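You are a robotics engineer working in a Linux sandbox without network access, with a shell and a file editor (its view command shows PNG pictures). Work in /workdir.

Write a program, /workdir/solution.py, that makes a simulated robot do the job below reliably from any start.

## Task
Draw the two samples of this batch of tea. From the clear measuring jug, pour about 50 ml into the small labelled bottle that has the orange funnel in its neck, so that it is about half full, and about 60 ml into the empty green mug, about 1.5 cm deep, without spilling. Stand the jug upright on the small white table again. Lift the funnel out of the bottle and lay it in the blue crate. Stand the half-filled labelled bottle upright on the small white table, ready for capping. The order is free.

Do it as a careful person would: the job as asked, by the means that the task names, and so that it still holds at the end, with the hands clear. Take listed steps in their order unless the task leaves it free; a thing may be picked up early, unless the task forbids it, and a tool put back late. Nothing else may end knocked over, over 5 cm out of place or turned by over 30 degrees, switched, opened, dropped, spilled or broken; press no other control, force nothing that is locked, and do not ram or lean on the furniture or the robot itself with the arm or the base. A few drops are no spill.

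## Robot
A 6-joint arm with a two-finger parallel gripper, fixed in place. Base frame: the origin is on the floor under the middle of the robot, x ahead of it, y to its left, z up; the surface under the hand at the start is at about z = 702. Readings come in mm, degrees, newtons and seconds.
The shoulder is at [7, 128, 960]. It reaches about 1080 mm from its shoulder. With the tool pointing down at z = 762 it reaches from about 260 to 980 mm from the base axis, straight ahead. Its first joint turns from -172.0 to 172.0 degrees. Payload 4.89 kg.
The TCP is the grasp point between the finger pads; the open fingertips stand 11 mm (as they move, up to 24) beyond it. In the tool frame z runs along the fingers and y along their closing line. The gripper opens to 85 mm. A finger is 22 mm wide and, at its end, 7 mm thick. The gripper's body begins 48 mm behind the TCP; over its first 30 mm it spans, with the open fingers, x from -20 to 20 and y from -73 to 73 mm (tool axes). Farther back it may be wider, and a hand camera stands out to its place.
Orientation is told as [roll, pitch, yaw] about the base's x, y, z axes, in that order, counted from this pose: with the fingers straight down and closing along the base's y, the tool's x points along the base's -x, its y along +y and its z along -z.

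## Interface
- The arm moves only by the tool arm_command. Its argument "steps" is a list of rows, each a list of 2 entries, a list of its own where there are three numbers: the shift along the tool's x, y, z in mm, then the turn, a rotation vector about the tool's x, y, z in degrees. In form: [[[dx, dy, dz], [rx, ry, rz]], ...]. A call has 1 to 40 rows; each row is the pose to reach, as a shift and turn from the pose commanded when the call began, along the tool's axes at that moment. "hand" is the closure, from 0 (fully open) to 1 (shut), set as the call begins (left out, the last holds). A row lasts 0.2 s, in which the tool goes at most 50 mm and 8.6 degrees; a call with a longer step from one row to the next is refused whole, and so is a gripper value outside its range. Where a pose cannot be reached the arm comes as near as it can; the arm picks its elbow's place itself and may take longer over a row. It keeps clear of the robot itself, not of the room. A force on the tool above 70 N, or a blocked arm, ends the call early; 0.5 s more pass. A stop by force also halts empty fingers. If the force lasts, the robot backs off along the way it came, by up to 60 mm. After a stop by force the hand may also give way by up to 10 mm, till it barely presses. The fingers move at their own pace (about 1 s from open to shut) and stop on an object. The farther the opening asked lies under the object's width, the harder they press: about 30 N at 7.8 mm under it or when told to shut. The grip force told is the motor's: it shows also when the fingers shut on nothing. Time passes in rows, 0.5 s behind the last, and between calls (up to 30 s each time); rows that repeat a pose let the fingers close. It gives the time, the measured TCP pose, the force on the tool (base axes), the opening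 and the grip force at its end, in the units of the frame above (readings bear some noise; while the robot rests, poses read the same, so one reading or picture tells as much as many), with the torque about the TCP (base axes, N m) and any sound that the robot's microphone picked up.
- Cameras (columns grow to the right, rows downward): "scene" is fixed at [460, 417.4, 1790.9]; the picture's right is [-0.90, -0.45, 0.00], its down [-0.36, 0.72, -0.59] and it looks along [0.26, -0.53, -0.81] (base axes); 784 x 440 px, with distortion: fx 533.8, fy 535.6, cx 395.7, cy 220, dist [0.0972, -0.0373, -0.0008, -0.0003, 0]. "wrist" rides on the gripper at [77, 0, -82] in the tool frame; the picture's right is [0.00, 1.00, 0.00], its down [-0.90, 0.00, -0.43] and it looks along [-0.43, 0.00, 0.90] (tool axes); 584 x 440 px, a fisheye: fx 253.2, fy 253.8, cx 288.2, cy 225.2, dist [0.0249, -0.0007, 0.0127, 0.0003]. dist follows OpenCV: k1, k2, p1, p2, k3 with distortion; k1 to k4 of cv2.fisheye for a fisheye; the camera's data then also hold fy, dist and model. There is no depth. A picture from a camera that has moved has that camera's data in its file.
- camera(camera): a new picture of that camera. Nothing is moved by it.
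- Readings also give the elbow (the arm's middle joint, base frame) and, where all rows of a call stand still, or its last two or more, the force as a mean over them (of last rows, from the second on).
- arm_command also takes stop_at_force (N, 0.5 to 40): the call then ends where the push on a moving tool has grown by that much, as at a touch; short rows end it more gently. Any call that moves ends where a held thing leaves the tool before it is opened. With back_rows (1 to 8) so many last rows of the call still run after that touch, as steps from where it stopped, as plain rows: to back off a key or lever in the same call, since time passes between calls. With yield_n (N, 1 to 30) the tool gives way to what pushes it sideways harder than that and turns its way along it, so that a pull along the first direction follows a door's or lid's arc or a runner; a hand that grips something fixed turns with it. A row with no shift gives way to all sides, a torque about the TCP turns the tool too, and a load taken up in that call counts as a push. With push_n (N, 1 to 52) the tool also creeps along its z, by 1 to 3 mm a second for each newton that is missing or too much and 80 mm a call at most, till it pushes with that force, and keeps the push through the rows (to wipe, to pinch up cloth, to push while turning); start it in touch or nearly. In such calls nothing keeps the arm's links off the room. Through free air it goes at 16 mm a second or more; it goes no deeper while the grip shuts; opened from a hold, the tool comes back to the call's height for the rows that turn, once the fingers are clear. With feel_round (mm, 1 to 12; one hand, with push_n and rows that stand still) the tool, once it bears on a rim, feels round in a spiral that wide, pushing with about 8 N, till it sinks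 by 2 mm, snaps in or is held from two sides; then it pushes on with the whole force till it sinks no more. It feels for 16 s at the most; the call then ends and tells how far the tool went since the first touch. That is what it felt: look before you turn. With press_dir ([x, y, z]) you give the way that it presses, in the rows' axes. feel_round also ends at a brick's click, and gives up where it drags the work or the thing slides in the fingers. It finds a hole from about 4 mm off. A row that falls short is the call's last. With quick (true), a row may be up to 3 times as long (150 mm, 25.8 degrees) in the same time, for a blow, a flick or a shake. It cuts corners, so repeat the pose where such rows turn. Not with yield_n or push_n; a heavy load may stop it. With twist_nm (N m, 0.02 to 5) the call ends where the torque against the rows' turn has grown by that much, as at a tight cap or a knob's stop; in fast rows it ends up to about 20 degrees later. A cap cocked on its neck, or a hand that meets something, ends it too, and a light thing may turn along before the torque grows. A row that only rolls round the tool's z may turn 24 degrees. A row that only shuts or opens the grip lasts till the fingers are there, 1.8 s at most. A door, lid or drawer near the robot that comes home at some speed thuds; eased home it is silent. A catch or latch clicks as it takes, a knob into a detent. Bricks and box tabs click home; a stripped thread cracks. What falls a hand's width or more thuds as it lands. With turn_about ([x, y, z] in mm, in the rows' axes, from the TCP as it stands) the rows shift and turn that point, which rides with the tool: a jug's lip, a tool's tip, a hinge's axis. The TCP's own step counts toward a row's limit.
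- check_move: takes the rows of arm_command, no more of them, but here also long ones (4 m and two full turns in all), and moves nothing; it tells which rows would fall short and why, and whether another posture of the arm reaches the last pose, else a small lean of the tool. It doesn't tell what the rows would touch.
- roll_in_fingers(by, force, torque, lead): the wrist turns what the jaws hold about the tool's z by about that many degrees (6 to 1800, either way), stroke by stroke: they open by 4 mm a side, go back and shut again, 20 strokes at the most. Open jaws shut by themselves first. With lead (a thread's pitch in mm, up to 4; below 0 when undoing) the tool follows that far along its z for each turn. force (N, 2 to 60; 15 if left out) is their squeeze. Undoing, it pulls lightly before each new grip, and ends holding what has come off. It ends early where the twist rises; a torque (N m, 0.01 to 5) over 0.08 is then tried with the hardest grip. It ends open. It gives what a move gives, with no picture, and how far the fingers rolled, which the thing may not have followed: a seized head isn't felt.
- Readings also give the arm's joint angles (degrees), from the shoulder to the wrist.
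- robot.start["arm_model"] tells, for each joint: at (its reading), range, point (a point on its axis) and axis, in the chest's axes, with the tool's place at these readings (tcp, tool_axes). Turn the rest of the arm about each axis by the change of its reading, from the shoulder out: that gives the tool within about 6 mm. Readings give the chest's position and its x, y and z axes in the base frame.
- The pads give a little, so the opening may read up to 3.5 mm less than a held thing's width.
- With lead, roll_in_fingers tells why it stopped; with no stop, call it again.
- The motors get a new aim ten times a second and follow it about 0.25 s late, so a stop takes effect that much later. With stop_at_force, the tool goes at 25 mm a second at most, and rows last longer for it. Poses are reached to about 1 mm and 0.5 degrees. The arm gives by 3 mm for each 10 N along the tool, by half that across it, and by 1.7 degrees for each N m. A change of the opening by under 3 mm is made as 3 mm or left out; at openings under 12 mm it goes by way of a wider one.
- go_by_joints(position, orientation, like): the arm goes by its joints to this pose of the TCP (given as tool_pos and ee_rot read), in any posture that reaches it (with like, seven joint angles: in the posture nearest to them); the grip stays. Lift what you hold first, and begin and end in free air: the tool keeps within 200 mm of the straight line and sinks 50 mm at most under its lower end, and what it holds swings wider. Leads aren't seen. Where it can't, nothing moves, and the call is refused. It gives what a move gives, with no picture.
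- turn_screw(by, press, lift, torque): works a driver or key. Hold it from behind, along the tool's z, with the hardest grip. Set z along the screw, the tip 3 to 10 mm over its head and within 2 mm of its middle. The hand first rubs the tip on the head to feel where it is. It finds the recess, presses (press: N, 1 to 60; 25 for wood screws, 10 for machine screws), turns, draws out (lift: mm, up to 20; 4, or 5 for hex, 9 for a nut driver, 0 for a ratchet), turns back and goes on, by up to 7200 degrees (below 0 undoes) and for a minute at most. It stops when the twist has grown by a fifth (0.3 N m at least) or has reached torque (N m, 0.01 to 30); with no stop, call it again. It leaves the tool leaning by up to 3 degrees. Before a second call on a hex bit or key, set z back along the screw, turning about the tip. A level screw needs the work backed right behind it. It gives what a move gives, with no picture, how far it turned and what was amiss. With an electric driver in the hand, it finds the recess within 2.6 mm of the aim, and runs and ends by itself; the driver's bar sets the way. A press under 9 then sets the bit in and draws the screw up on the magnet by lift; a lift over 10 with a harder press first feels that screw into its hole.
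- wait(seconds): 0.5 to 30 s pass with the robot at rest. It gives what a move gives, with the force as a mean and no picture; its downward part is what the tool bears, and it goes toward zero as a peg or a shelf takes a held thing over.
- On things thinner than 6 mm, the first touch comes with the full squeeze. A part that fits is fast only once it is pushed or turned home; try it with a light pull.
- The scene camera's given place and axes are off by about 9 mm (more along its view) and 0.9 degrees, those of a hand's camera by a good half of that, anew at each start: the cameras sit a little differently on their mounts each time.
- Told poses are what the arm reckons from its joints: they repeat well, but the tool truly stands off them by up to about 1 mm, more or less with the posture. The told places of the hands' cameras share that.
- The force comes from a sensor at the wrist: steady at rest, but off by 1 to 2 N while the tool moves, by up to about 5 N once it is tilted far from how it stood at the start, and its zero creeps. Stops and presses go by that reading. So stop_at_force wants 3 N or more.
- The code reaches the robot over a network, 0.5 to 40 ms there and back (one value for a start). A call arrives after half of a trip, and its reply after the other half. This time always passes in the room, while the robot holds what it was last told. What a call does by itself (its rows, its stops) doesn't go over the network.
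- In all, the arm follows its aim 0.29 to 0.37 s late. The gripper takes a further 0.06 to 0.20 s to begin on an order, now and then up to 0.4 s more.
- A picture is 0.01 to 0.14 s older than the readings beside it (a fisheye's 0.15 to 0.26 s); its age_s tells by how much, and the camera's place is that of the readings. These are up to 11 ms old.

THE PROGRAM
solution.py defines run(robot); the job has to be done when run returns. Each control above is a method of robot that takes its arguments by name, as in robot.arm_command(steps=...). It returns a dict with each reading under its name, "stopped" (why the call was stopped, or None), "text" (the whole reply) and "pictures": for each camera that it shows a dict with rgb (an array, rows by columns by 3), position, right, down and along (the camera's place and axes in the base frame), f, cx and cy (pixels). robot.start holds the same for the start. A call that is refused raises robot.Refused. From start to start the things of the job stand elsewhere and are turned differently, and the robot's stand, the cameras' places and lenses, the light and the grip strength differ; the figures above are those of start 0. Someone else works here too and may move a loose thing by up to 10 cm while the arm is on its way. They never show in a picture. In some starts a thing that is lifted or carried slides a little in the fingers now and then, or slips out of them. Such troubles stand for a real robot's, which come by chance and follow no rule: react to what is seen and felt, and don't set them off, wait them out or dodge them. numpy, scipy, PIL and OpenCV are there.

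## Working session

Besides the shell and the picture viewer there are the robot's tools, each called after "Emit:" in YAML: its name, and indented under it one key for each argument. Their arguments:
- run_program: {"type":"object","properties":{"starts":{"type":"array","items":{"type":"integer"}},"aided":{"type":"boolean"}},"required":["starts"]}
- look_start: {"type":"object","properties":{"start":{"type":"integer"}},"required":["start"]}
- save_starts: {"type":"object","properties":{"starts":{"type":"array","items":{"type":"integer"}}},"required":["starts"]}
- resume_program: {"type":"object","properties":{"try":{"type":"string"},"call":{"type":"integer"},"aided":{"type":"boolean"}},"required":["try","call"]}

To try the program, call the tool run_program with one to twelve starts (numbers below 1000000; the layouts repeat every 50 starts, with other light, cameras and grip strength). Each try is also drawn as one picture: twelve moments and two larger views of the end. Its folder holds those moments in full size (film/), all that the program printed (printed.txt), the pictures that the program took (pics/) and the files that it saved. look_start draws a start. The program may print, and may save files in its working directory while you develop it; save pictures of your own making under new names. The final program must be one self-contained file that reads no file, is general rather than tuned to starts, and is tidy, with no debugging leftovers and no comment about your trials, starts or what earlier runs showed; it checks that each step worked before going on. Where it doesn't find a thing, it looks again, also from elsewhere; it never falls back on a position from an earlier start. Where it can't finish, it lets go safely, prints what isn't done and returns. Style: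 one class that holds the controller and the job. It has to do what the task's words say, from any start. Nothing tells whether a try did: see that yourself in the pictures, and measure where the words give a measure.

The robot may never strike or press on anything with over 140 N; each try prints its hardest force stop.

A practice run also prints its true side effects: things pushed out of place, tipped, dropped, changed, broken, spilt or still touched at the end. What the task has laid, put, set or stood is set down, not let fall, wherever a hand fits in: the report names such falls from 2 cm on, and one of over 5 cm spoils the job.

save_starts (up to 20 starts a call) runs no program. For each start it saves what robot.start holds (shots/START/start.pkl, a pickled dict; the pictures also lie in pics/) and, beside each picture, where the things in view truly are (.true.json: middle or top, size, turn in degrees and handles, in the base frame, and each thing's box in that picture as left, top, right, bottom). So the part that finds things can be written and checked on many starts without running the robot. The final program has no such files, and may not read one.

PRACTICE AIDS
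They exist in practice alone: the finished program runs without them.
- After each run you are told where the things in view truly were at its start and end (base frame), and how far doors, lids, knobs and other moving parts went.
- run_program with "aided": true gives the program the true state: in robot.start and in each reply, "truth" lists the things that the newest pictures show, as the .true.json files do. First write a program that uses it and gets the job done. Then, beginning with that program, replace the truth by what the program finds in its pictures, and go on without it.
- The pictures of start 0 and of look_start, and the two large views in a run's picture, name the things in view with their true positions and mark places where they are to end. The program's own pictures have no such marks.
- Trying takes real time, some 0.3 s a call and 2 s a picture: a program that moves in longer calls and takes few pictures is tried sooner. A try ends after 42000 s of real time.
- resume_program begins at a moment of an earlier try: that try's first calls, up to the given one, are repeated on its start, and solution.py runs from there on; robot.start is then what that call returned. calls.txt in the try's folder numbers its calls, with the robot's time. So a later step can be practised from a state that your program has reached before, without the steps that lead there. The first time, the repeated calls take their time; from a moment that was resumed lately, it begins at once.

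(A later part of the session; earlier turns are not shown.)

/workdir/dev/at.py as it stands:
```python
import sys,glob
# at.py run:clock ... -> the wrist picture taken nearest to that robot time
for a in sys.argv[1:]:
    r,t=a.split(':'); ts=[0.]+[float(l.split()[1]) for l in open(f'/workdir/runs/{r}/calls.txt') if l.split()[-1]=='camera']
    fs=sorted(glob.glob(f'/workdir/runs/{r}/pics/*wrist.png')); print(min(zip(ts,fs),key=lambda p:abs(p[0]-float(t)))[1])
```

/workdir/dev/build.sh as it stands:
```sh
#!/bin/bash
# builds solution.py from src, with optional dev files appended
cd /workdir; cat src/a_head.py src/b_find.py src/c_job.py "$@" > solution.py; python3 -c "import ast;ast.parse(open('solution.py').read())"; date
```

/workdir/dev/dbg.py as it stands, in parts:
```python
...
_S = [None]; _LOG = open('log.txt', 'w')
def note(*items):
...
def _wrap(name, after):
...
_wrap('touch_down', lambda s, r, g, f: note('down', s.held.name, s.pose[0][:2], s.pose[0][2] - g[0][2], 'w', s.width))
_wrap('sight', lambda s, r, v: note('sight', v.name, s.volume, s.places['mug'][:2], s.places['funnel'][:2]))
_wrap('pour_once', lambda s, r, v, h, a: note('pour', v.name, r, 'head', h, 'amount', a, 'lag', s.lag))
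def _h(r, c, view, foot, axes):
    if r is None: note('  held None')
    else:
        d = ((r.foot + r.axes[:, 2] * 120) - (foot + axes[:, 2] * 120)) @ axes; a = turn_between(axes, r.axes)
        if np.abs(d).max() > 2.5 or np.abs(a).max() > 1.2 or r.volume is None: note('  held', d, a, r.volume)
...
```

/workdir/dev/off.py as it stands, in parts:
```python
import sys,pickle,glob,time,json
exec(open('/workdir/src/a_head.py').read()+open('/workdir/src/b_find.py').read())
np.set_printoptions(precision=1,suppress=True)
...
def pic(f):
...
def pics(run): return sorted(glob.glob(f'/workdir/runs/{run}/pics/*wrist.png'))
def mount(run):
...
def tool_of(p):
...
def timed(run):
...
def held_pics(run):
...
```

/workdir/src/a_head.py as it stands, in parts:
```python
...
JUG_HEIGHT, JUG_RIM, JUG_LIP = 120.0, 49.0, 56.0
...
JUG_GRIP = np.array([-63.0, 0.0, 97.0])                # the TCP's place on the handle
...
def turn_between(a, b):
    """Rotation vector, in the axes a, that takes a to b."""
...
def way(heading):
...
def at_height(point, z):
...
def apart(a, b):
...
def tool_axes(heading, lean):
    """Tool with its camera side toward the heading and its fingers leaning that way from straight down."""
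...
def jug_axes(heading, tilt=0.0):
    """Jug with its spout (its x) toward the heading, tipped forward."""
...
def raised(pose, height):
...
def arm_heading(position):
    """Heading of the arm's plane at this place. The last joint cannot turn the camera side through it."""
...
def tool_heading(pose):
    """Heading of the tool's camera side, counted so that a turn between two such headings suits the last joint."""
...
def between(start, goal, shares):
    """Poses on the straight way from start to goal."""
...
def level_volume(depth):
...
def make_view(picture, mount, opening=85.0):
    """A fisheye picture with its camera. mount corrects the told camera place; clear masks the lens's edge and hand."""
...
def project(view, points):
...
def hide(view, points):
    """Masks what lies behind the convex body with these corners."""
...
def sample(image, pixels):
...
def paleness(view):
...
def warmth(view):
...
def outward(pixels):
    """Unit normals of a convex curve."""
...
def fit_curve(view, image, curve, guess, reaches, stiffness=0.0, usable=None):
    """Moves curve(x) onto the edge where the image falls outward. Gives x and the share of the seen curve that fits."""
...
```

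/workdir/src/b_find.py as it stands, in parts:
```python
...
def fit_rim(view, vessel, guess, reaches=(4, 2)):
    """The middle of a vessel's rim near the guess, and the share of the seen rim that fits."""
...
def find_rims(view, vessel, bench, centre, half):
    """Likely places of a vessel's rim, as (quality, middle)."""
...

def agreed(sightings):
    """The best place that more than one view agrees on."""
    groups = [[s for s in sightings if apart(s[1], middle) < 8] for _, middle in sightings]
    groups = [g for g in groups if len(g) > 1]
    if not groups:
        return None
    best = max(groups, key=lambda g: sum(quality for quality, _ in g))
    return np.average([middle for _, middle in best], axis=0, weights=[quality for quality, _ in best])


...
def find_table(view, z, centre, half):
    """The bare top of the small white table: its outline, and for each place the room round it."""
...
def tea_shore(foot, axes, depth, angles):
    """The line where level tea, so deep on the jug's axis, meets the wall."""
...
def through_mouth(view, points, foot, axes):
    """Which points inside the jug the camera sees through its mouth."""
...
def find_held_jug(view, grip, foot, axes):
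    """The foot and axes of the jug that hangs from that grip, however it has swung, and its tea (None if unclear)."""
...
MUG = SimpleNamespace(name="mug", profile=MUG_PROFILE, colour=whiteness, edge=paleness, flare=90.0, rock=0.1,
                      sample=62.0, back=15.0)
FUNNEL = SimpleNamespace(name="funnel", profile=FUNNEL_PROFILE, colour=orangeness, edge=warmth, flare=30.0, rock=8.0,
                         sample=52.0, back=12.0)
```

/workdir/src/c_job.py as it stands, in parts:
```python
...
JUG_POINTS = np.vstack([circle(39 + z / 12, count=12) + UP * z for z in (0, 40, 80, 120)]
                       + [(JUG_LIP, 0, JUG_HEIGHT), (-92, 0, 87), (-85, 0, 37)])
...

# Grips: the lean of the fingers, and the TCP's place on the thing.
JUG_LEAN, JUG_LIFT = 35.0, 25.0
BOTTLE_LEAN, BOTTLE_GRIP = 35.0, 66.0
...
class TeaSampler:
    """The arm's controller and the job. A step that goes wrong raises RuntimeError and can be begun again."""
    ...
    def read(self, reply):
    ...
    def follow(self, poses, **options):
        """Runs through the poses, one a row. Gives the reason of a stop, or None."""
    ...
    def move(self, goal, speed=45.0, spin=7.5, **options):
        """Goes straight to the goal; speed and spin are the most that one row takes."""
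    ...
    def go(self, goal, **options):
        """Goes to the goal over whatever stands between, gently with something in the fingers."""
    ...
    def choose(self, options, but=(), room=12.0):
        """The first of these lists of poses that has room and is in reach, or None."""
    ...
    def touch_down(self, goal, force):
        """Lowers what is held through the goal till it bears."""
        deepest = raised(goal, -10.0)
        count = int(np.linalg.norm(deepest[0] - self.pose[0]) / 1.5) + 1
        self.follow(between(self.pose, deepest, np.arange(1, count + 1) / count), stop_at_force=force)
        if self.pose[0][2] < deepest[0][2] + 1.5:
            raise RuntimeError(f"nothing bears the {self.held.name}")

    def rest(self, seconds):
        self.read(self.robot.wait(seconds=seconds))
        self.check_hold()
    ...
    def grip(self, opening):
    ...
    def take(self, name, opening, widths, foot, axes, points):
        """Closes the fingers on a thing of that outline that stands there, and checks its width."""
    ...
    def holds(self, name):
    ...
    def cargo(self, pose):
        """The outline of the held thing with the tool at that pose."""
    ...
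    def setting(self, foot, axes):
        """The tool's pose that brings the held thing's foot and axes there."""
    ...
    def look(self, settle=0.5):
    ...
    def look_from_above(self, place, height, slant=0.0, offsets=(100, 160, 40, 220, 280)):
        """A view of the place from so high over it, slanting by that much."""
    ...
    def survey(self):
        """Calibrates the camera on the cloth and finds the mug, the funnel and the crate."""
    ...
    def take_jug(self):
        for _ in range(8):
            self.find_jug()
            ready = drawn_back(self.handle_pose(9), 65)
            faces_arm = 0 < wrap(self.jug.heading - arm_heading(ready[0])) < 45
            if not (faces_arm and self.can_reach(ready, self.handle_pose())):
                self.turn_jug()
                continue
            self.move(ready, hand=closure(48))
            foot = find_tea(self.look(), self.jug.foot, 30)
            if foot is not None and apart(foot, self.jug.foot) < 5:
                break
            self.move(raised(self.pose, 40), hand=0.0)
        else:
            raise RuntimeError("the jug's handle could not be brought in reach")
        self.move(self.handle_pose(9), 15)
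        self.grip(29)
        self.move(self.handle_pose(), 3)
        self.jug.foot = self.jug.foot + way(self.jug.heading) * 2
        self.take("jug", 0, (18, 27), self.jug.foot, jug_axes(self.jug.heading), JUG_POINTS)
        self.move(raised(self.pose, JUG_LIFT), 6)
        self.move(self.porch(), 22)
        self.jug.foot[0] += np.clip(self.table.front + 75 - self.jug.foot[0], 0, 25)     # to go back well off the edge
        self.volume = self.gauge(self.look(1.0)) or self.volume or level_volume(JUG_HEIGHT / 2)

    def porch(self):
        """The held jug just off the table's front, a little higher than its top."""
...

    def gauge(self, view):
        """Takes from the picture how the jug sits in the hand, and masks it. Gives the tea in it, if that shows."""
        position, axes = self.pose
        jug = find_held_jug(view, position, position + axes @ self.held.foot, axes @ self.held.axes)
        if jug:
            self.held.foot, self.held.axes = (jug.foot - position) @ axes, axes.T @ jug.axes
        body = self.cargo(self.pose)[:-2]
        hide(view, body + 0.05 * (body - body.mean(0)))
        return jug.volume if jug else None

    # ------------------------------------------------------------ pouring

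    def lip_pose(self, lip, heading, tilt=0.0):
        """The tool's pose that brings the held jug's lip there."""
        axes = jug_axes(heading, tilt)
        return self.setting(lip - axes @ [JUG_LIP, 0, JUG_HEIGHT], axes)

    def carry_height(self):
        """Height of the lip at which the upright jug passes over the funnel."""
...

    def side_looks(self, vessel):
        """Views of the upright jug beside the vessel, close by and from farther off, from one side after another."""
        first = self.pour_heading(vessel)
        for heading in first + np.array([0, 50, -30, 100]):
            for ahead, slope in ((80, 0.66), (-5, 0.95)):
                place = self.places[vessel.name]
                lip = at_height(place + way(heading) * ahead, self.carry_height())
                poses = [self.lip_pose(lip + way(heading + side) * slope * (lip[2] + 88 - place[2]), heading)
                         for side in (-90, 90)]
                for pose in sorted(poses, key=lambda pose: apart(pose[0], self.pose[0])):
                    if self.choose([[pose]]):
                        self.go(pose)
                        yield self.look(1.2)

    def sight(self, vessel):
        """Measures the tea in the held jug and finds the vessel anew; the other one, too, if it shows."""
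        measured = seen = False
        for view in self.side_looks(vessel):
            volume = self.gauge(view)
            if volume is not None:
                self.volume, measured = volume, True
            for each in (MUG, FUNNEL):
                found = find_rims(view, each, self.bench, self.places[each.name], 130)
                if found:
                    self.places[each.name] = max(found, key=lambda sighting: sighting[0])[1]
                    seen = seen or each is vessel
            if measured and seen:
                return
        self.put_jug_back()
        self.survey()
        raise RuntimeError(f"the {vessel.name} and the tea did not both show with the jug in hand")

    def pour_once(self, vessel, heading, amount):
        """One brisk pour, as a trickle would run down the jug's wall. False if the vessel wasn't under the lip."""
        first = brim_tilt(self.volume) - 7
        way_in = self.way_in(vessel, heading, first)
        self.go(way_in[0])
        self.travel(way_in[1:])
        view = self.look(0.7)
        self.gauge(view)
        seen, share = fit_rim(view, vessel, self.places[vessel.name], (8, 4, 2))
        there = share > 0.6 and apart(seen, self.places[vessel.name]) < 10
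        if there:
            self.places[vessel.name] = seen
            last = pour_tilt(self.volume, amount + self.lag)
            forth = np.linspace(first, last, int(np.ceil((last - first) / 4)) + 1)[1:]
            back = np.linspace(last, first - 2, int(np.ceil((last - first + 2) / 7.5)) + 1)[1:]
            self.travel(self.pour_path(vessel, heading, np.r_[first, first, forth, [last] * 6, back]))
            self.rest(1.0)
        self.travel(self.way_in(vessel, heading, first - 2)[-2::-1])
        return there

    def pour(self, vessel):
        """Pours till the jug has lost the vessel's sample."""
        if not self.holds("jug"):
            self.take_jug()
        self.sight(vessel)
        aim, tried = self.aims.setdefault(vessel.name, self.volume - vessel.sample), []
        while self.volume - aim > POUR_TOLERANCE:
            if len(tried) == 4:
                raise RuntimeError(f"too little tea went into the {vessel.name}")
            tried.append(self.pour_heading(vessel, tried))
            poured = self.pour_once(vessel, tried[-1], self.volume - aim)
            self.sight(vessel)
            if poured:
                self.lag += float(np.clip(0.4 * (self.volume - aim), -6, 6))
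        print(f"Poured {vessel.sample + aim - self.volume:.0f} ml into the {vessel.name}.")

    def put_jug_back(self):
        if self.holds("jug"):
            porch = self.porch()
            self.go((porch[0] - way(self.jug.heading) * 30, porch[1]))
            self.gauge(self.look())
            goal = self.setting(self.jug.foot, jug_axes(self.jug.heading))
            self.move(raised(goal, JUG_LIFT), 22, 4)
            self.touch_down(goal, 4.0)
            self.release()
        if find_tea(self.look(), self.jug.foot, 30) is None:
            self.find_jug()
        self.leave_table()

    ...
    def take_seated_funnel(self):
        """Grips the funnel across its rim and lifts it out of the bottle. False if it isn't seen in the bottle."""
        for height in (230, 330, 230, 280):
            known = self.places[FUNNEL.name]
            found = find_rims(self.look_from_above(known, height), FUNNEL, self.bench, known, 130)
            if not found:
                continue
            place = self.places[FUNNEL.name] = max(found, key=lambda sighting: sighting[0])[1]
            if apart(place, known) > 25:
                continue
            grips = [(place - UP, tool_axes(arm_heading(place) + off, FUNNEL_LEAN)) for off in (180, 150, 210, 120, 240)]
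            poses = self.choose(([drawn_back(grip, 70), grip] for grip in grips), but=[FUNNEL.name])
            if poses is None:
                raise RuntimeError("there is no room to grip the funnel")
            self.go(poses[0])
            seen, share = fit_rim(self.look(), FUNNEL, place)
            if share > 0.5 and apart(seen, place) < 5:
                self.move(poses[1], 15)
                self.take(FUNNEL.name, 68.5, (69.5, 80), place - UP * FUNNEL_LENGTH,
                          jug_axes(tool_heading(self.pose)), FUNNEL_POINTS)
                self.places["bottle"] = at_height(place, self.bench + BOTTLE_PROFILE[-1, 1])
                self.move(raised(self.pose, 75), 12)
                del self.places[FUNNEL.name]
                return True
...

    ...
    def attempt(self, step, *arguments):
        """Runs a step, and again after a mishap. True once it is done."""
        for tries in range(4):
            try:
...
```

```bash
cd /workdir && python3 - <<'EOF'
import re,numpy as np
runs={};k=None
for l in open('/tmp/wide.txt'):
    if not l.startswith(' '): k=l.strip(); runs[k]=[]; continue
    b=re.findall(r'\[([^\]]*)\]',l); a=np.array(b[0].split(),float); p=np.array(b[1].split(),float); sh=list(map(int,b[2].split(',')))
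    vol=l.split(']')[2].split()[0]
    runs[k].append((float(l.split()[0]),a,p,sh,vol))
for k,r in runs.items():
    if not r: continue
    print(k,'best',[max(x[3][:7]) for x in r],'pitch',[round(x[1][1]) for x in r] if 'start24' not in k else '', 'z',round(np.ptp([x[2][2] for x in r]),1), 'None' if any(x[4]=='None' for x in r) else '')
EOF
```

```text
017_start1 best [80, 81, 86, 80, 91, 90, 90, 80] pitch [0, 0, 0, 0, 0, 0, 0, 0] z 0.2 None
017_start10 best [79, 80, 90, 80, 90, 90, 90, 80] pitch [0, 0, 0, 0, 0, 0, 0, 0] z 0.5 
017_start11 best [80, 70, 90, 91, 73, 91, 92, 91, 79] pitch [0, 0, 0, 0, 0, 0, 0, 0, 0] z 0.4 None
017_start12 best [80, 73, 91, 80, 86, 87, 85, 74] pitch [0, 0, 0, 3, 5, 5, 6, 6] z 2.9 
017_start13 best [75, 81, 90, 79, 90, 89, 90, 76] pitch [0, -1, -1, 2, 2, 2, 2, 2] z 2.1 
017_start14 best [78, 65, 90, 90, 66, 89, 80, 90, 80, 80] pitch [0, 0, 0, -1, 0, 0, 0, 0, 0, 0] z 0.5 
017_start15 best [75, 85, 90, 85, 90, 90, 89, 75] pitch [0, 0, 0, 0, 0, 0, 0, 0] z 0.5 None
017_start3 best [78, 89, 91, 71, 90, 91, 90, 77] pitch [0, 0, 0, 0, 0, 0, 0, 0] z 0.3 None
017_start4 best [79, 81, 90, 80, 90, 90, 90, 80] pitch [0, 0, 0, 0, 0, 0, 0, 0] z 0.2 
017_start6 best [80, 88, 90, 88, 90, 90, 90, 79] pitch [0, 0, 0, 0, 0, -1, 0, 0] z 0.5 
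017_start7 best [77, 90, 91, 90, 89, 89, 87, 75] pitch [0, 2, 1, 2, 6, 6, 6, 6] z 2.7 
017_start8 best [79, 75, 90, 80, 90, 90, 90, 77] pitch [0, 0, 0, 0, -1, 0, 4, 4] z 1.8 
018_start16 best [77, 90, 87, 90, 78, 90, 90, 85, 85, 81, 90, 90, 87, 82, 79, 90, 86, 90, 86, 79, 90, 91, 85, 86, 79] pitch [0, 0, 0, 0, 0, 0, 0, 0, 0, 0, 0, 0, 0, 0, 0, 0, 0, 0, 0, 0, 0, 0, 0, 0, 0] z 0.5 
018_start18 best [76, 89, 90, 79, 90, 90, 91, 87, 77] pitch [0, 0, 0, 0, 0, 0, 0, 0, 0] z 0.4 None
018_start19 best [78, 90, 90, 90, 90, 88, 91, 88, 90, 90, 90, 90, 89, 90, 90, 88, 90, 89, 90, 90, 89, 90, 89, 90, 78] pitch [0, 0, 0, 0, 0, 0, 0, 0, 0, 0, 0, 0, 0, 0, 0, 0, 0, 0, 0, 0, 0, 0, 0, -1, -1] z 0.8 
018_start20 best [75, 56, 85, 89, 66, 90, 86, 90, 90, 76] pitch [0, -1, 0, 0, -1, 0, 0, -1, 0, 0] z 0.5 
018_start21 best [78, 77, 87, 90, 78, 85, 79, 86, 89, 80, 84, 79, 87, 90, 80, 83, 79, 88, 90, 80, 86, 79] pitch [0, 0, 0, 0, 0, 0, 0, 0, 0, 0, 0, 0, 0, 0, 0, 0, 0, 0, 0, 0, 0, 0] z 0.7 
018_start22 best [77, 84, 88, 90, 89, 90, 91, 89, 75] pitch [-1, -1, -1, 3, 3, 6, 6, 6, 6] z 3.0 
019_start16 best [77, 89, 87, 90, 78, 80, 90, 88, 78] pitch [0, 0, 0, 0, 0, 0, 0, 0, 0] z 0.2 
019_start19 best [78, 90, 91, 90, 90, 90, 91, 90, 78] pitch [0, 0, 0, 0, 0, 0, 0, 0, 0] z 0.2 
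019_start21 best [77, 79, 79, 90, 90, 90, 81, 90, 79, 79] pitch [0, 0, 0, 0, 0, 0, -1, 0, 0, 0] z 0.3 
019_start23 best [79, 89, 89, 87, 90, 90, 86, 91, 88, 78] pitch [0, 3, 3, 5, 5, 5, 5, 5, 7, 7] z 2.9 None
019_start24 best [77, 83, 82, 90, 92, 91, 90, 83, 80, 85, 90, 89, 89, 87, 90, 89, 86, 86, 74, 37, 88, 88, 91, 92, 73, 85, 85, 95, 94, 92, 83, 35, 72, 88, 85, 73, 72, 75, 88, 88, 88, 74] pitch  z 30.5 None
019_start26 best [75, 89, 80] pitch [0, 0, 0] z 0.3 
```

```bash
cd /workdir && python3 - <<'EOF'
c=open('src/c_job.py').read()
def rep(a,b):
    global c
    assert c.count(a)==1,(c.count(a),a)
    c=c.replace(a,b)
def span(a,b,new):
    global c
    i=c.index(a); j=c.index(b,i); c=c[:i]+new+c[j:]
rep("JUG_LEAN, JUG_LIFT = 35.0, 25.0","JUG_LEAN, JUG_LIFT, JUG_SWING = 35.0, 25.0, 18.0")
rep("# Grips: the lean of the fingers, and the TCP's place on the thing.","# Grips: the lean of the fingers; how high the jug is lifted and how far it may swing; the TCP's height on the bottle.")
rep("""            raise RuntimeError(f"nothing bears the {self.held.name}")
""","""            raise RuntimeError(f"nothing bears the {self.held.name}")
        if self.holds("jug") and self.pose[0][2] > goal[0][2] + 14:
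            raise RuntimeError("the jug bears too early to be level")
""")
rep("""        self.volume = self.gauge(self.look(1.0)) or self.volume or level_volume(JUG_HEIGHT / 2)
""","""        self.gauge(self.look())
""")
span("    def gauge(self, view):","    # ------------------------------------------------------------ pouring",'''    def swing(self):
        """How far the jug has turned in the fingers since it was gripped."""
        return np.linalg.norm(turn_between(tool_axes(0, JUG_LEAN).T, self.held.axes))

    def gauge(self, view, limit=JUG_SWING):
        """Takes from the picture how the jug sits in the hand, and masks it. Gives the jug as seen, or None."""
        position, axes = self.pose
        jug = find_held_jug(view, position, position + axes @ self.held.foot, axes @ self.held.axes)
        if jug:
            self.held.foot, self.held.axes = (jug.foot - position) @ axes, axes.T @ jug.axes
        if self.swing() > limit:
            raise RuntimeError("the jug has swung in the fingers")
        body = self.cargo(self.pose)[:-2]
        hide(view, body + 0.05 * (body - body.mean(0)))
        return jug

''')
span("    def side_looks(self, vessel):","    def pour_once(",'''    def side_looks(self, vessel):
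        """Views of the upright jug beside the vessel, close by and from farther off, from one side after another."""
        headings = arm_heading(self.places[vessel.name]) + np.array([55, 105, 25, 155])
        for heading in sorted(headings, key=lambda heading: abs(heading - 20 - tool_heading(self.pose))):
            for ahead, slope in ((80, 0.66), (-5, 0.95)):
                place = self.places[vessel.name]
                lip = at_height(place + way(heading) * ahead, self.carry_height())
                poses = [self.lip_pose(lip + way(heading + side) * slope * (lip[2] + 88 - place[2]), heading)
                         for side in (-90, 90)]
                for pose in sorted(poses, key=lambda pose: apart(pose[0], self.pose[0])):
                    if self.choose([[pose]]):
                        self.go(pose)
                        yield self.look(1.2)

    def take_in(self, view):
        """Notes the tea and the vessels that a side look shows. Gives the names of those that need no second look."""
        jug, settled = self.gauge(view), set()
        if jug and jug.volume:
            self.volume = jug.volume
            settled.add("tea")
        for vessel in (MUG, FUNNEL):
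            known = self.places[vessel.name]
            self.places[vessel.name] = best_rim(view, vessel, self.bench, known, default=known)
            if 0 < apart(self.places[vessel.name], known) < 15:
                settled.add(vessel.name)
        return settled

    def sight(self, *vessels):
        """Measures the tea in the held jug and finds these vessels anew."""
        settled = set()
        for vessel in vessels:
            views = self.side_looks(vessel)
            while not {"tea", vessel.name} <= settled:
                view = next(views, None)
                if view is None:
                    self.put_jug_back()
                    self.places = {}
                    raise RuntimeError(f"the {vessel.name} and the tea did not both show with the jug in hand")
                settled |= self.take_in(view)

''')
rep("""        self.gauge(view)
        seen, share = fit_rim(view, vessel, self.places[vessel.name], (8, 4, 2))
        there = share > 0.6 and apart(seen, self.places[vessel.name]) < 10
""","""        jug = self.gauge(view)
        seen, share = fit_rim(view, vessel, self.places[vessel.name], (8, 4, 2))
        there = jug is not None and share > 0.6 and apart(seen, self.places[vessel.name]) < 10
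""")
rep("""        if not self.holds("jug"):
            self.take_jug()
        self.sight(vessel)
""","""        if self.holds("jug") and self.swing() > JUG_SWING:
            self.put_jug_back()
        if not self.places:
            self.survey()
        if not self.holds("jug"):
            self.take_jug()
        self.sight(vessel, FUNNEL if vessel is MUG else MUG)
""")
rep("""            self.gauge(self.look())
            goal = self.setting(self.jug.foot""","""            if not self.gauge(self.look(), limit=90):
                raise RuntimeError("the jug's seat in the fingers is not seen")
            goal = self.setting(self.jug.foot""")
rep("""            found = find_rims(self.look_from_above(known, height), FUNNEL, self.bench, known, 130)
            if not found:
                continue
            place = self.places[FUNNEL.name] = max(found, key=lambda sighting: sighting[0])[1]
""","""            place = best_rim(self.look_from_above(known, height), FUNNEL, self.bench, known)
            if place is None:
                continue
            self.places[FUNNEL.name] = place
""")
rep("for tries in range(4):","for tries in range(5):")
# tidier take_in
rep("""            known = self.places[vessel.name]
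            self.places[vessel.name] = best_rim(view, vessel, self.bench, known, default=known)
            if 0 < apart(self.places[vessel.name], known) < 15:
                settled.add(vessel.name)
""","""            place = best_rim(view, vessel, self.bench, self.places[vessel.name])
            if place is not None:
                if apart(place, self.places[vessel.name]) < 15:
                    settled.add(vessel.name)
                self.places[vessel.name] = place
""")
open('src/c_job.py','w').write(c)
c=open('src/b_find.py').read()
rep("def agreed(sightings):",'''def best_rim(view, vessel, bench, known):
    """The likeliest place of a vessel's rim within a hand's width of where it was, or None."""
    found = find_rims(view, vessel, bench, known, 130)
    return max(found, key=lambda sighting: sighting[0])[1] if found else None


def agreed(sightings):''')
open('src/b_find.py','w').write(c)
c=open('dev/dbg.py').read()
rep("_wrap('sight', lambda s, r, v: note(","_wrap('take_in', lambda s, r, v: note('  look', sorted(r)))\n_wrap('sight', lambda s, r, v, *o: note(")
rep("def _h(r, c, view, foot, axes):","def _h(r, c, view, grip, foot, axes):")
open('dev/dbg.py','w').write(c)
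EOF
sed -n '/def porch/,/def swing/p;/def put_jug_back/,/the funnel$/p' src/c_job.py
```

```text
    def porch(self):
        """The held jug just off the table's front, a little higher than its top."""
        back = (self.jug.foot[0] - self.table.front + 100) / way(self.jug.heading)[0]
        return self.setting(self.jug.foot - way(self.jug.heading) * back + UP * JUG_LIFT, jug_axes(self.jug.heading))

    def swing(self):
    def put_jug_back(self):
        if self.holds("jug"):
            porch = self.porch()
            self.go((porch[0] - way(self.jug.heading) * 30, porch[1]))
            if not self.gauge(self.look(), limit=90):
                raise RuntimeError("the jug's seat in the fingers is not seen")
            goal = self.setting(self.jug.foot, jug_axes(self.jug.heading))
            self.move(raised(goal, JUG_LIFT), 22, 4)
            self.touch_down(goal, 4.0)
            self.release()
        if find_tea(self.look(), self.jug.foot, 30) is None:
            self.find_jug()
        self.leave_table()

    # ------------------------------------------------------------ the funnel
```

```bash
cd /workdir && python3 - <<'EOF'
c=open('src/c_job.py').read()
def rep(a,b):
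    global c
    assert c.count(a)==1,(c.count(a),a)
    c=c.replace(a,b)
rep('''    def porch(self):
        """The held jug just off the table's front, a little higher than its top."""
        back = (self.jug.foot[0] - self.table.front + 100) / way(self.jug.heading)[0]
''','''    def porch(self, gap):
        """The held jug so far off the table's front, a little higher than its top."""
        back = (self.jug.foot[0] - self.table.front + gap) / way(self.jug.heading)[0]
''')
rep("self.move(self.porch(), 22)","self.move(self.porch(100), 22)")
rep('''            porch = self.porch()
            self.go((porch[0] - way(self.jug.heading) * 30, porch[1]))
''','''            self.go(self.porch(130))
''')
rep('''            goal = self.setting(self.jug.foot, jug_axes(self.jug.heading))
            self.move(raised(goal, JUG_LIFT), 22, 4)
''','''            self.move(self.porch(100), 22, 4)
            goal = self.setting(self.jug.foot, jug_axes(self.jug.heading))
            self.move(raised(goal, JUG_LIFT), 22, 4)
''')
open('src/c_job.py','w').write(c)
EOF
cat > dev/x_swing.py <<'EOF'

# dev: resume of 019_start24 at call 162; plays the take and lets the controller deal with the swing
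def run(robot):
    s = TeaSampler(robot); _S[0] = s
    s.mount = np.array([-2.4, 3.6, -3., .4, .4, -.5])
    s.places = {'mug': np.array([633., 65, 797]), 'funnel': np.array([570., -50, 853])}
    s.crate = SimpleNamespace(middle=np.array([405., -270, 787]), heading=117.)
    s.table = SimpleNamespace(front=FRONT, outline=np.array([[FRONT, -290], [FRONT, 190], [1090, 190], [1090, -290.]]))
    s.jug = SimpleNamespace(foot=np.array([927.6, 134, 949]), heading=9.9)
    s.take("jug", 0, (18, 27), s.jug.foot, jug_axes(s.jug.heading), JUG_POINTS)
    s.move(raised(s.pose, JUG_LIFT), 6)
    s.move(s.porch(100), 22)
    def step():
        if s.holds("jug") and s.swing() > JUG_SWING: s.put_jug_back()
        if not s.holds("jug"): s.take_jug()
        s.gauge(s.look())
    print(s.attempt(step), s.swing())
    s.attempt(s.put_jug_back)
FRONT = 830.
EOF
dev/build.sh dev/dbg.py dev/x_swing.py; python3 - <<'EOF'
exec(open('/workdir/dev/off.py').read())
run='019_start24'
t,f=min(timed(run),key=lambda p:abs(p[0]-19.7)); v=make_view(pic(f),mount(run)); print(find_table(v,949,np.array([940.0, -50.0]), np.array([240.0, 440.0])).front)
EOF
```

```text
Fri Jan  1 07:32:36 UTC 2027
810.0
```

```bash
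cd /workdir && sed -i 's/FRONT = 830./FRONT = 810./' dev/x_swing.py && dev/build.sh dev/dbg.py dev/x_swing.py
```

```text
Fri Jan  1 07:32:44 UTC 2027
```

Emit:
resume_program:
  try: "019_start24"
  call: 162

```text
start 24: the program ran to its end; ended at 293 s after 17 calls; force stops 0; side effects: none; picture: runs/023_start24/film.png
truly, at the start (base frame, mm): measuring jug middle [907.0, 131.0, 1009.0], turned 10.0 degrees; labelled sample bottle middle [570.0, -50.0, 756.0], turned -90.0 degrees; tasting mug middle [616.0, 79.0, 749.0], turned 134.0 degrees; white lap table top [965.0, -50.0, 949.0], turned -90.0 degrees; small orange funnel middle [570.0, -50.0, 815.0], turned -90.0 degrees; crate top [403.0, -271.0, 714.0], turned -62.0 degrees
truly, at the end (base frame, mm): measuring jug middle [909.0, 135.0, 1009.0], turned 5.0 degrees; labelled sample bottle middle [521.0, -74.0, 723.0], turned 113.0 degrees; tasting mug middle [616.0, 79.0, 749.0], turned 134.0 degrees; white lap table top [965.0, -50.0, 949.0], turned -90.0 degrees; small orange funnel middle [581.0, -55.0, 728.0], turned 152.0 degrees; crate top [403.0, -271.0, 714.0], turned -62.0 degrees; open tea bottle middle [892.0, 45.0, 1003.0], turned -20.0 degrees; open tea bottle middle [890.0, -55.0, 1003.0], turned 50.0 degrees; open tea bottle middle [974.0, 42.0, 1003.0], turned -90.0 degrees; white screw cap middle [1025.0, 75.0, 1053.0], turned -90.0 degrees; white screw cap middle [1026.0, 22.0, 1053.0], turned -43.0 degrees; small tea bottle middle [1025.0, 75.0, 1003.0], turned -90.0 degrees; white lap table middle [956.0, -51.0, 932.0], turned -90.0 degrees; small tea bottle middle [1026.0, 22.0, 1003.0], turned -43.0 degrees; white screw cap middle [1034.0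, -26.0, 1053.0], turned 4.0 degrees; white screw cap middle [1025.0, -69.0, 1053.0], turned 51.0 degrees
True 0.7659310431936764
```

```bash
cd /workdir && cat runs/023_start24/log.txt
```

```text
265.9 take jug 22.3 23.5
272.7   held [-2.4  1.1  6.8] [-0.  -0.7 -0. ] None
275.4   held [ 0.2  0.  -0.1] [-0.1  0.2  0. ] None
283.4 down jug [864.8 122.3] 13.9 w 22.3
```

```bash
cd /workdir && tail -20 runs/023_start24/calls.txt; ls runs/023_start24/film runs/023_start24/pics | tail -32; grep -h "down jug" runs/01[789]*/log.txt | awk '{print $(NF-2)}' | tr '\n' ' '
```

```text
160 260.1 s arm_command
161 262.0 s arm_command
162 264.1 s arm_command
163 265.9 s arm_command
164 268.2 s arm_command
165 271.7 s arm_command
166 272.7 s wait
167 272.7 s camera
168 274.4 s arm_command
169 275.4 s wait
170 275.4 s camera
171 277.1 s arm_command
172 280.6 s arm_command
173 283.4 s arm_command
174 285.2 s arm_command
175 287.3 s arm_command
176 289.6 s arm_command
177 290.6 s wait
178 290.6 s camera
179 292.9 s arm_command
runs/023_start24/film:
00_262s.png
01_262s.png
02_277s.png
03_277s.png
04_277s.png
05_277s.png
06_293s.png
07_293s.png
08_293s.png
09_293s.png
10_293s.png
11_293s.png

runs/023_start24/pics:
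199_wrist.json
199_wrist.png
202_wrist.json
202_wrist.png
211_wrist.json
211_wrist.png
7.8 0.1 0.9 1.4 1.9 1.9 -0.7 3.1 1.9 2.7 2.0 3.4 0.7 0.5 1.1 1.7 2.7 0.5 1.2 1.2 2.7 1.1 6.0 25.0 1.8 
```

```bash
cd /workdir && cat > dev/x_replay.py <<'EOF'

np.set_printoptions(precision=1, suppress=True, linewidth=200)
def run(robot):
    s = TeaSampler(robot)
    def tell(tag):
        r = robot.camera(camera="wrist")
        j = [t for t in r['truth'] if 'jug' in t['name']]
        print(tag, s.reply['clock'], s.pose[0], s.width, s.reply['ft_force'], s.reply['wrist_torque'], str(s.reply['stopped'])[:30], (j[0]['centre'] - s.pose[0], j[0]['tilt'], j[0]['yaw'], j[0]['foot_top_z']) if j else None)
    tell('over')
    deepest = raised(s.pose, -35)
    s.follow(between(s.pose, deepest, np.arange(1, 25) / 24), stop_at_force=4.0); tell('down')
    s.rest(0.5); tell('rest')
    s.grip(46); tell('open')
EOF
dev/build.sh dev/x_replay.py
```

```text
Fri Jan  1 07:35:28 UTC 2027
```

Emit:
resume_program:
  try: "023_start24"
  call: 172
  aided: true

```text
start 24: the program ran to its end; ended at 285 s after 7 calls; force stops 0; side effects: jug tipped; spilled 299 ml or g; something was spilt; picture: runs/024_start24/film.png
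truly, at the start (base frame, mm): measuring jug middle [907.0, 131.0, 1009.0], turned 10.0 degrees; labelled sample bottle middle [570.0, -50.0, 756.0], turned -90.0 degrees; tasting mug middle [616.0, 79.0, 749.0], turned 134.0 degrees; white lap table top [965.0, -50.0, 949.0], turned -90.0 degrees; small orange funnel middle [570.0, -50.0, 815.0], turned -90.0 degrees; crate top [403.0, -271.0, 714.0], turned -62.0 degrees
truly, at the end (base frame, mm): measuring jug middle [841.0, 119.0, 1012.0], turned 10.0 degrees; labelled sample bottle middle [521.0, -74.0, 723.0], turned 113.0 degrees; tasting mug middle [616.0, 79.0, 749.0], turned 134.0 degrees; white lap table top [965.0, -50.0, 949.0], turned -90.0 degrees; small orange funnel middle [581.0, -55.0, 728.0], turned 152.0 degrees; crate top [403.0, -271.0, 714.0], turned -62.0 degrees; open tea bottle middle [893.0, 45.0, 1003.0], turned -20.0 degrees; open tea bottle middle [974.0, 42.0, 1003.0], turned -90.0 degrees; white screw cap middle [1025.0, 75.0, 1053.0], turned -90.0 degrees; small tea bottle middle [1025.0, 75.0, 1003.0], turned -90.0 degrees; white screw cap middle [1026.0, 22.0, 1053.0], turned -43.0 degrees; open tea bottle middle [890.0, -55.0, 1003.0], turned 50.0 degrees; small tea bottle middle [1026.0, 22.0, 1003.0], turned -43.0 degrees; white screw cap middle [1034.0, -26.0, 1053.0], turned 4.0 degrees; white screw cap middle [1084.0, 72.0, 1053.0], turned -121.0 degrees; white lap table middle [956.0, -51.0, 932.0], turned -90.0 degrees
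over 280.7 [ 863.8  122.9 1073.3] 22.8 [-3.7, 0.1, 8.7] [-0.05, 0.01, -0.04] None (array([-23.8,  -3.9, -61.3]), 80, 10.0, [928.0, 1096.0])
down 281.9 [ 864.5  123.4 1073. ] 22.8 [-0.5, 0.4, 0.4] [-0.04, -0.03, -0.03] stopped in row 4: the force on (array([-23.5,  -4.4, -61. ]), 80, 10.0, [928.0, 1096.0])
rest 282.9 [ 864.6  122.7 1073.5] 22.8 [-0.5, 0.3, 1.2] [-0.08, 0.0, -0.05] None (array([-24.6,  -3.7, -61.5]), 80, 11.0, [929.0, 1096.0])
open 284.8 [ 864.6  122.4 1072.3] 46.0 [-0.2, 0.2, 1.2] [-0.03, 0.04, -0.02] None (array([-23.6,  -3.4, -60.3]), 80, 10.0, [928.0, 1095.0])
```

```bash
cd /workdir && python3 dev/show.py /tmp/a.png 0.8 3 - runs/023_start24/pics/*wrist.png; python3 dev/show.py /tmp/b.png 0.9 2 - runs/023_start24/film/0[26]*.png; python3 - <<'EOF'
import cv2,numpy as np
a,b=cv2.imread('/tmp/a.png'),cv2.imread('/tmp/b.png'); w=max(a.shape[1],b.shape[1])
cv2.imwrite('/tmp/a.png',np.vstack([cv2.copyMakeBorder(i,0,0,0,w-i.shape[1],0) for i in (a,b)]))
EOF
```

```text
(no output)
```

View /tmp/a.png

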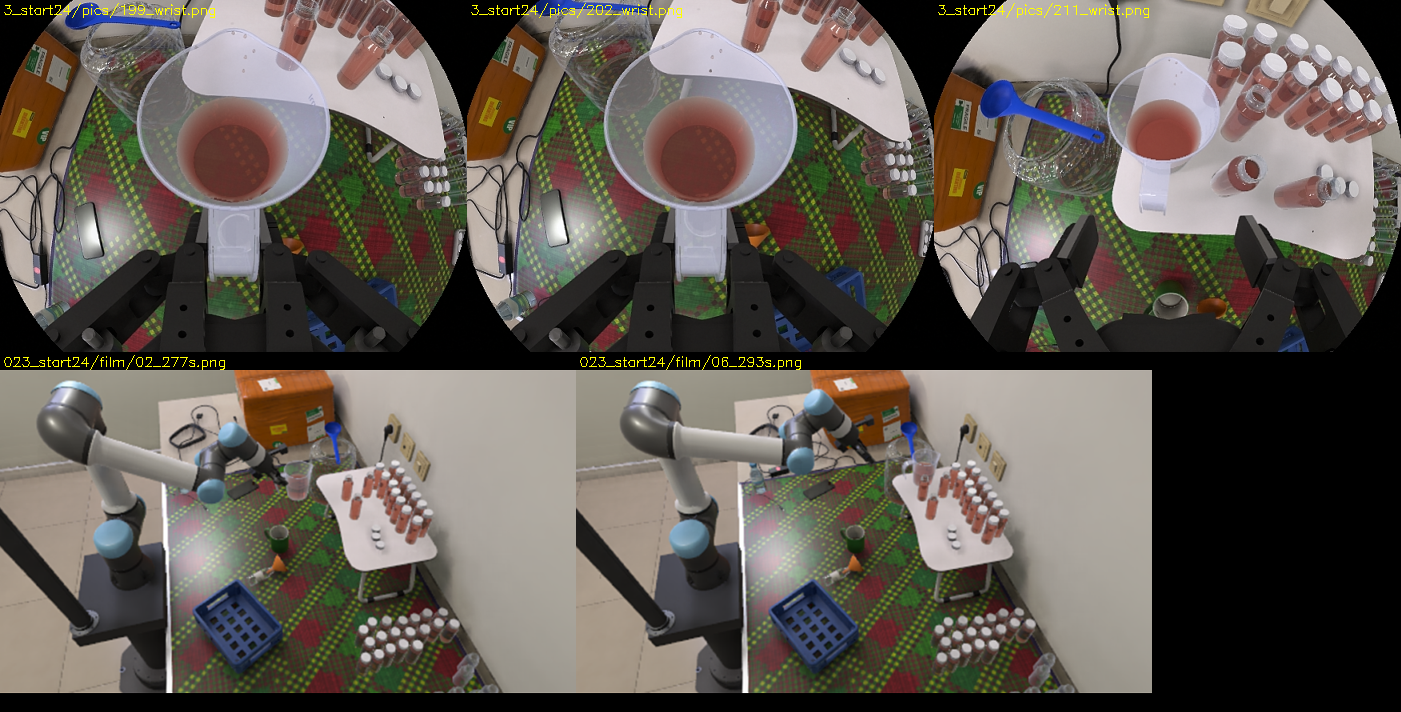

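```bash
cd /workdir && grep -E "None" /tmp/wide.txt | grep -v "\[-0.. [67]" | cut -c1-60; python3 dev/show.py /tmp/a.png 0.9 4 150,20,430,300 $(ls runs/020_start24/pics/*wrist.png | sed -n '1p;3p') $(ls runs/022_start24/pics/*wrist.png | sed -n '2p;9p') $(python3 dev/at.py 017_start1:82.8 017_start11:64.5 017_start15:57 019_start24:273)
```

```text
    86.8 [0.2 0. ] [-64.8   0.7  96.3] None [90, 90, 90, 90,
    64.5 [ 0.1 -0.2] [-64.7   0.9  96.2] None [91, 91, 91, 9
    57.1 [-0.1 -0.3] [-65.    1.3  98.2] None [90, 90, 90, 9
    57.9 [ 0.5 -0.1] [-64.4   1.1  93.7] None [90, 90, 90, 9
    58.8 [-0.  -0.2] [-64.6   0.9  96.5] None [90, 90, 90, 9
    91.8 [0.2 5.1] [-65.7   0.9  98.4] None [91, 91, 91, 91,
```

View /tmp/a.png

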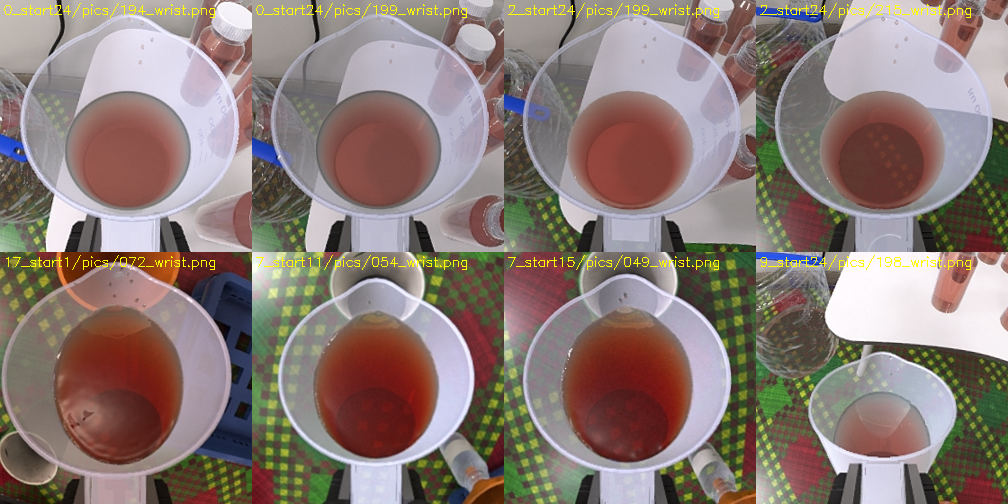

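```bash
cd /workdir; cat > dev/t_ring.py <<'EOF'
exec(open('/workdir/dev/off.py').read())
import matplotlib; matplotlib.use('Agg'); import matplotlib.pyplot as plt
m=mount('019_start24'); ax0=tool_axes(0,35).T; foot0=(-JUG_GRIP+[0,0,4])@tool_axes(0,35)
fs=pics('023_start24')[:2]+pics('022_start24')[8:10]+[f for t,f in timed('019_start24') if abs(t-102.6)<.2 or abs(t-183.9)<.2]
fig,A=plt.subplots(2,3,figsize=(14,7))
for f,a in zip(fs,A.ravel()):
    p=pic(f); v=make_view(p,m,22); P,T=tool_of(p); j=find_held_jug(v,P,P+T@foot0,T@ax0)
    ds=np.arange(10,100,.25); ang=np.linspace(-140,140,100)
    for name,im in (('pale',paleness(v)),('warm',warmth(v))):
        prof=np.array([sample(im,project(v,tea_shore(j.foot,j.axes,d,ang))) for d in ds])
        a.plot([level_volume(d) for d in ds[4:-4]],np.median(prof[8:]-prof[:-8],1),label=name)
    a.set_title(f[-32:]+' '+str(j.volume and round(j.volume))); a.grid(); a.legend()
plt.savefig('/tmp/a.png',dpi=80)
EOF
python3 dev/t_ring.py
```

```text
Traceback (most recent call last):
  File "/workdir/dev/t_ring.py", line 2, in <module>
    import matplotlib; matplotlib.use('Agg'); import matplotlib.pyplot as plt
    ^^^^^^^^^^^^^^^^^
ModuleNotFoundError: No module named 'matplotlib'
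```

View /tmp/a.png

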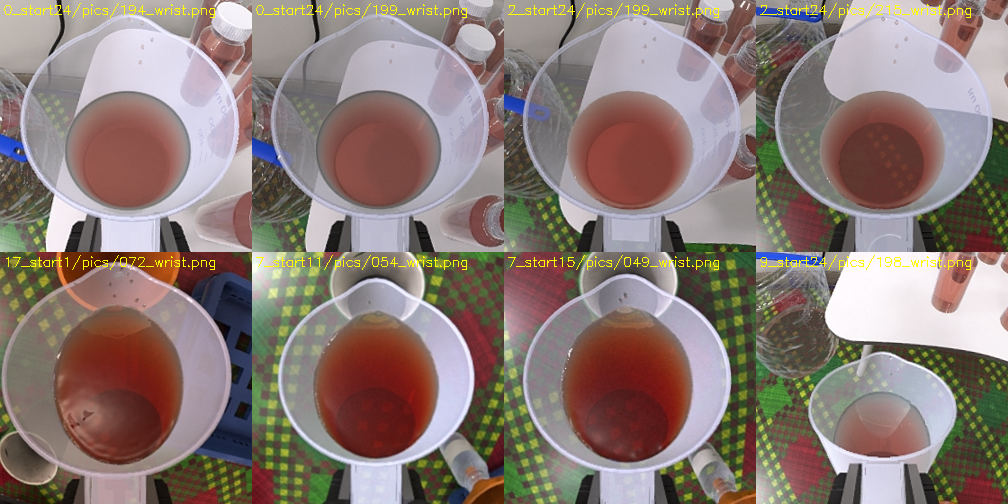

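```bash
cd /workdir && cat > dev/t_ring.py <<'EOF'
exec(open('/workdir/dev/off.py').read())
np.set_printoptions(linewidth=220)
m=mount('019_start24'); ax0=tool_axes(0,35).T; foot0=(-JUG_GRIP+[0,0,4])@tool_axes(0,35)
fs=pics('023_start24')[:2]+pics('022_start24')[8:10]+[f for t,f in timed('019_start24') if abs(t-102.6)<.2 or abs(t-183.9)<.2]
ds=np.arange(54,68,1.); print([round(level_volume(d)) for d in ds])
for f in fs:
    p=pic(f); v=make_view(p,m,22); P,T=tool_of(p); j=find_held_jug(v,P,P+T@foot0,T@ax0)
    print(f[-32:],j.volume and round(j.volume))
    for lo,hi in ((-140,-60),(-40,40),(60,140)):
        ang=np.linspace(lo,hi,40); im=paleness(v)
        prof=np.array([sample(im,project(v,tea_shore(j.foot,j.axes,d,ang))) for d in np.arange(53,69,1.)])
        print('   ',np.median(prof[2:]-prof[:-2],1).round().astype(int))
EOF
python3 dev/t_ring.py
```

```text
[251, 256, 262, 267, 273, 278, 283, 289, 294, 300, 305, 311, 317, 322]
s/023_start24/pics/199_wrist.png None
    [4 5 5 5 5 6 6 6 7 8 8 7 5 2]
    [5 5 5 5 4 4 5 7 8 8 6 4 2 6]
    [ 4  4  4  4  4  4  4  4  2 -1 -4 -6 -6 -3]
s/023_start24/pics/202_wrist.png None
    [5 5 5 5 5 6 6 7 8 8 8 6 4 0]
    [ 5  5  5  5  4  4  5  7  9  9  4 -1 -1  0]
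    [ 4  4  4  4  4  4  5  5  3  1 -3 -7 -5 -3]
s/022_start24/pics/215_wrist.png None
    [4 4 5 5 5 6 7 7 8 8 9 7 5 2]
    [ 5  5  5  5  5  5  5  8 15 31 45 33 11  1]
    [ 3  4  4  4  5  5  5  5  3 -1 -6 -6 -5 -3]
s/022_start24/pics/217_wrist.png 302
    [5 5 5 5 5 5 6 7 8 9 9 7 5 3]
    [ 4  4  4  4  4  4  4  4  6  8  9  5 -1 -3]
    [ 4  4  4  4  4  5  5  5  4  2 -4 -9 -9 -6]
s/019_start24/pics/086_wrist.png 304
    [ 2  2  2  2  2  2  3  3  5 10 12 11  7  5]
    [  3   3   3   2   1  -1  -7 -10   0  13   6  -6  -7  -2]
    [ 0 -1 -2 -3 -4 -5  0  5 11 22 26 26 18  8]
s/019_start24/pics/139_wrist.png 307
    [ 2  1  1  0 -1 -2  0  4 11 22 26 25 17  8]
    [ 3  3  3  3  2  1 -2 -6 -6  8 28 25  8 -1]
    [ 2  2  1  1  0 -1  0  1  5  9  9  7  1 -2]
```

```bash
cd /workdir && cat > dev/t_ring.py <<'EOF'
exec(open('/workdir/dev/off.py').read())
np.set_printoptions(linewidth=220)
ax0=tool_axes(0,35).T; foot0=(-JUG_GRIP+[0,0,4])@tool_axes(0,35)
def vol(view,foot,axes,k):
    pale, angles = paleness(view)-k*warmth(view), np.linspace(-140, 140, 100)
    def step_out(depth):
        pixels = project(view, tea_shore(foot, axes, depth, angles)); normals = outward(pixels)
        return np.median(sample(pale, pixels + 1.5 * normals) - sample(pale, pixels - 1.5 * normals))
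    depth, share = fit_curve(view, -pale, lambda x: tea_shore(foot, axes, x[0], angles),[max(np.arange(10.0, 110.0, 0.5), key=step_out)], (4, 2), usable=lambda points: through_mouth(view, points, foot, axes))
    return f'{level_volume(depth[0]):5.0f}/{share*100:3.0f}'
sets=[('019_start24',pics('023_start24')[:2]+pics('022_start24')[6:12])]+[(r,[f for t,f in held_pics(r)][:8]) for r in ('019_start24','017_start14','017_start11')]
for r,fs in sets:
  m=mount(r)
  for f in fs:
    p=pic(f); v=make_view(p,m,22); P,T=tool_of(p); j=find_held_jug(v,P,P+T@foot0,T@ax0)
    print(f[-30:],*[vol(v,j.foot,j.axes,k) for k in (0,.5,1,2,10)])
EOF
python3 dev/t_ring.py
```

```text
023_start24/pics/199_wrist.png   299/ 28   303/ 42   303/ 43   304/ 49   304/ 80
023_start24/pics/202_wrist.png   296/ 50   299/ 55   300/ 56   302/ 64   304/ 85
022_start24/pics/210_wrist.png   305/ 58   305/ 65   305/ 67   305/ 67   305/ 73
022_start24/pics/212_wrist.png   298/ 61   301/ 60   302/ 63   303/ 66   305/ 76
022_start24/pics/215_wrist.png   304/ 60   304/ 64   304/ 65   304/ 65   304/ 82
022_start24/pics/217_wrist.png   302/ 61   305/ 60   306/ 63   308/ 62   311/ 55
022_start24/pics/219_wrist.png   309/ 57   309/ 59   309/ 60   309/ 59   308/ 63
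022_start24/pics/221_wrist.png   296/ 56   300/ 55   301/ 55   302/ 55   303/ 67
019_start24/pics/039_wrist.png   374/ 98   374/ 93   374/ 79   374/ 74   376/ 58
019_start24/pics/045_wrist.png   370/ 99   370/ 98   370/ 87   371/ 76   345/ 39
019_start24/pics/050_wrist.png   369/ 99   369/ 99   369/ 99   369/ 98   343/ 37
019_start24/pics/056_wrist.png   361/ 88   361/ 91   361/ 90   361/ 87   358/ 56
019_start24/pics/063_wrist.png   370/ 92   370/ 92   370/ 91   371/ 84   341/ 45
019_start24/pics/069_wrist.png   352/ 64   351/ 63   351/ 65   351/ 69   349/ 68
019_start24/pics/080_wrist.png   304/ 92   304/ 92   304/ 90   305/ 86   275/ 34
019_start24/pics/086_wrist.png   304/ 95   304/ 93   304/ 90   271/ 39   277/ 51
017_start14/pics/037_wrist.png   372/ 97   372/ 96   372/ 94   373/ 80   339/ 26
017_start14/pics/043_wrist.png   369/ 99   369/ 98   369/ 97   369/ 83   342/ 33
017_start14/pics/048_wrist.png   371/ 90   371/ 88   371/ 87   371/ 80   336/ 27
017_start14/pics/054_wrist.png   359/ 62   358/ 62   357/ 63   357/ 66   358/ 56
017_start14/pics/064_wrist.png   306/ 94   306/ 93   306/ 93   306/ 76   276/ 29
017_start14/pics/070_wrist.png   309/ 92   309/ 89   309/ 86   310/ 76   279/ 40
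017_start14/pics/076_wrist.png   307/ 96   307/ 96   307/ 91   307/ 82   272/ 25
017_start14/pics/082_wrist.png   292/ 71   292/ 73   292/ 78   293/ 76   294/ 76
017_start11/pics/037_wrist.png   371/ 97   371/ 98   372/ 94   372/ 75   373/ 52
017_start11/pics/043_wrist.png   368/ 98   368/ 98   368/ 97   368/ 88   337/ 31
017_start11/pics/048_wrist.png   371/ 90   371/ 89   371/ 88   371/ 74   338/ 46
017_start11/pics/054_wrist.png   352/ 53   350/ 57   349/ 64   349/ 68   348/ 64
017_start11/pics/064_wrist.png   308/ 96   307/ 96   307/ 94   306/ 88   277/ 36
017_start11/pics/071_wrist.png   309/100   309/ 99   309/ 92   309/ 79   278/ 40
017_start11/pics/077_wrist.png   293/ 71   292/ 72   292/ 72   292/ 69   291/ 65
017_start11/pics/087_wrist.png   254/100   254/ 99   254/ 97   254/ 80   221/ 38
```

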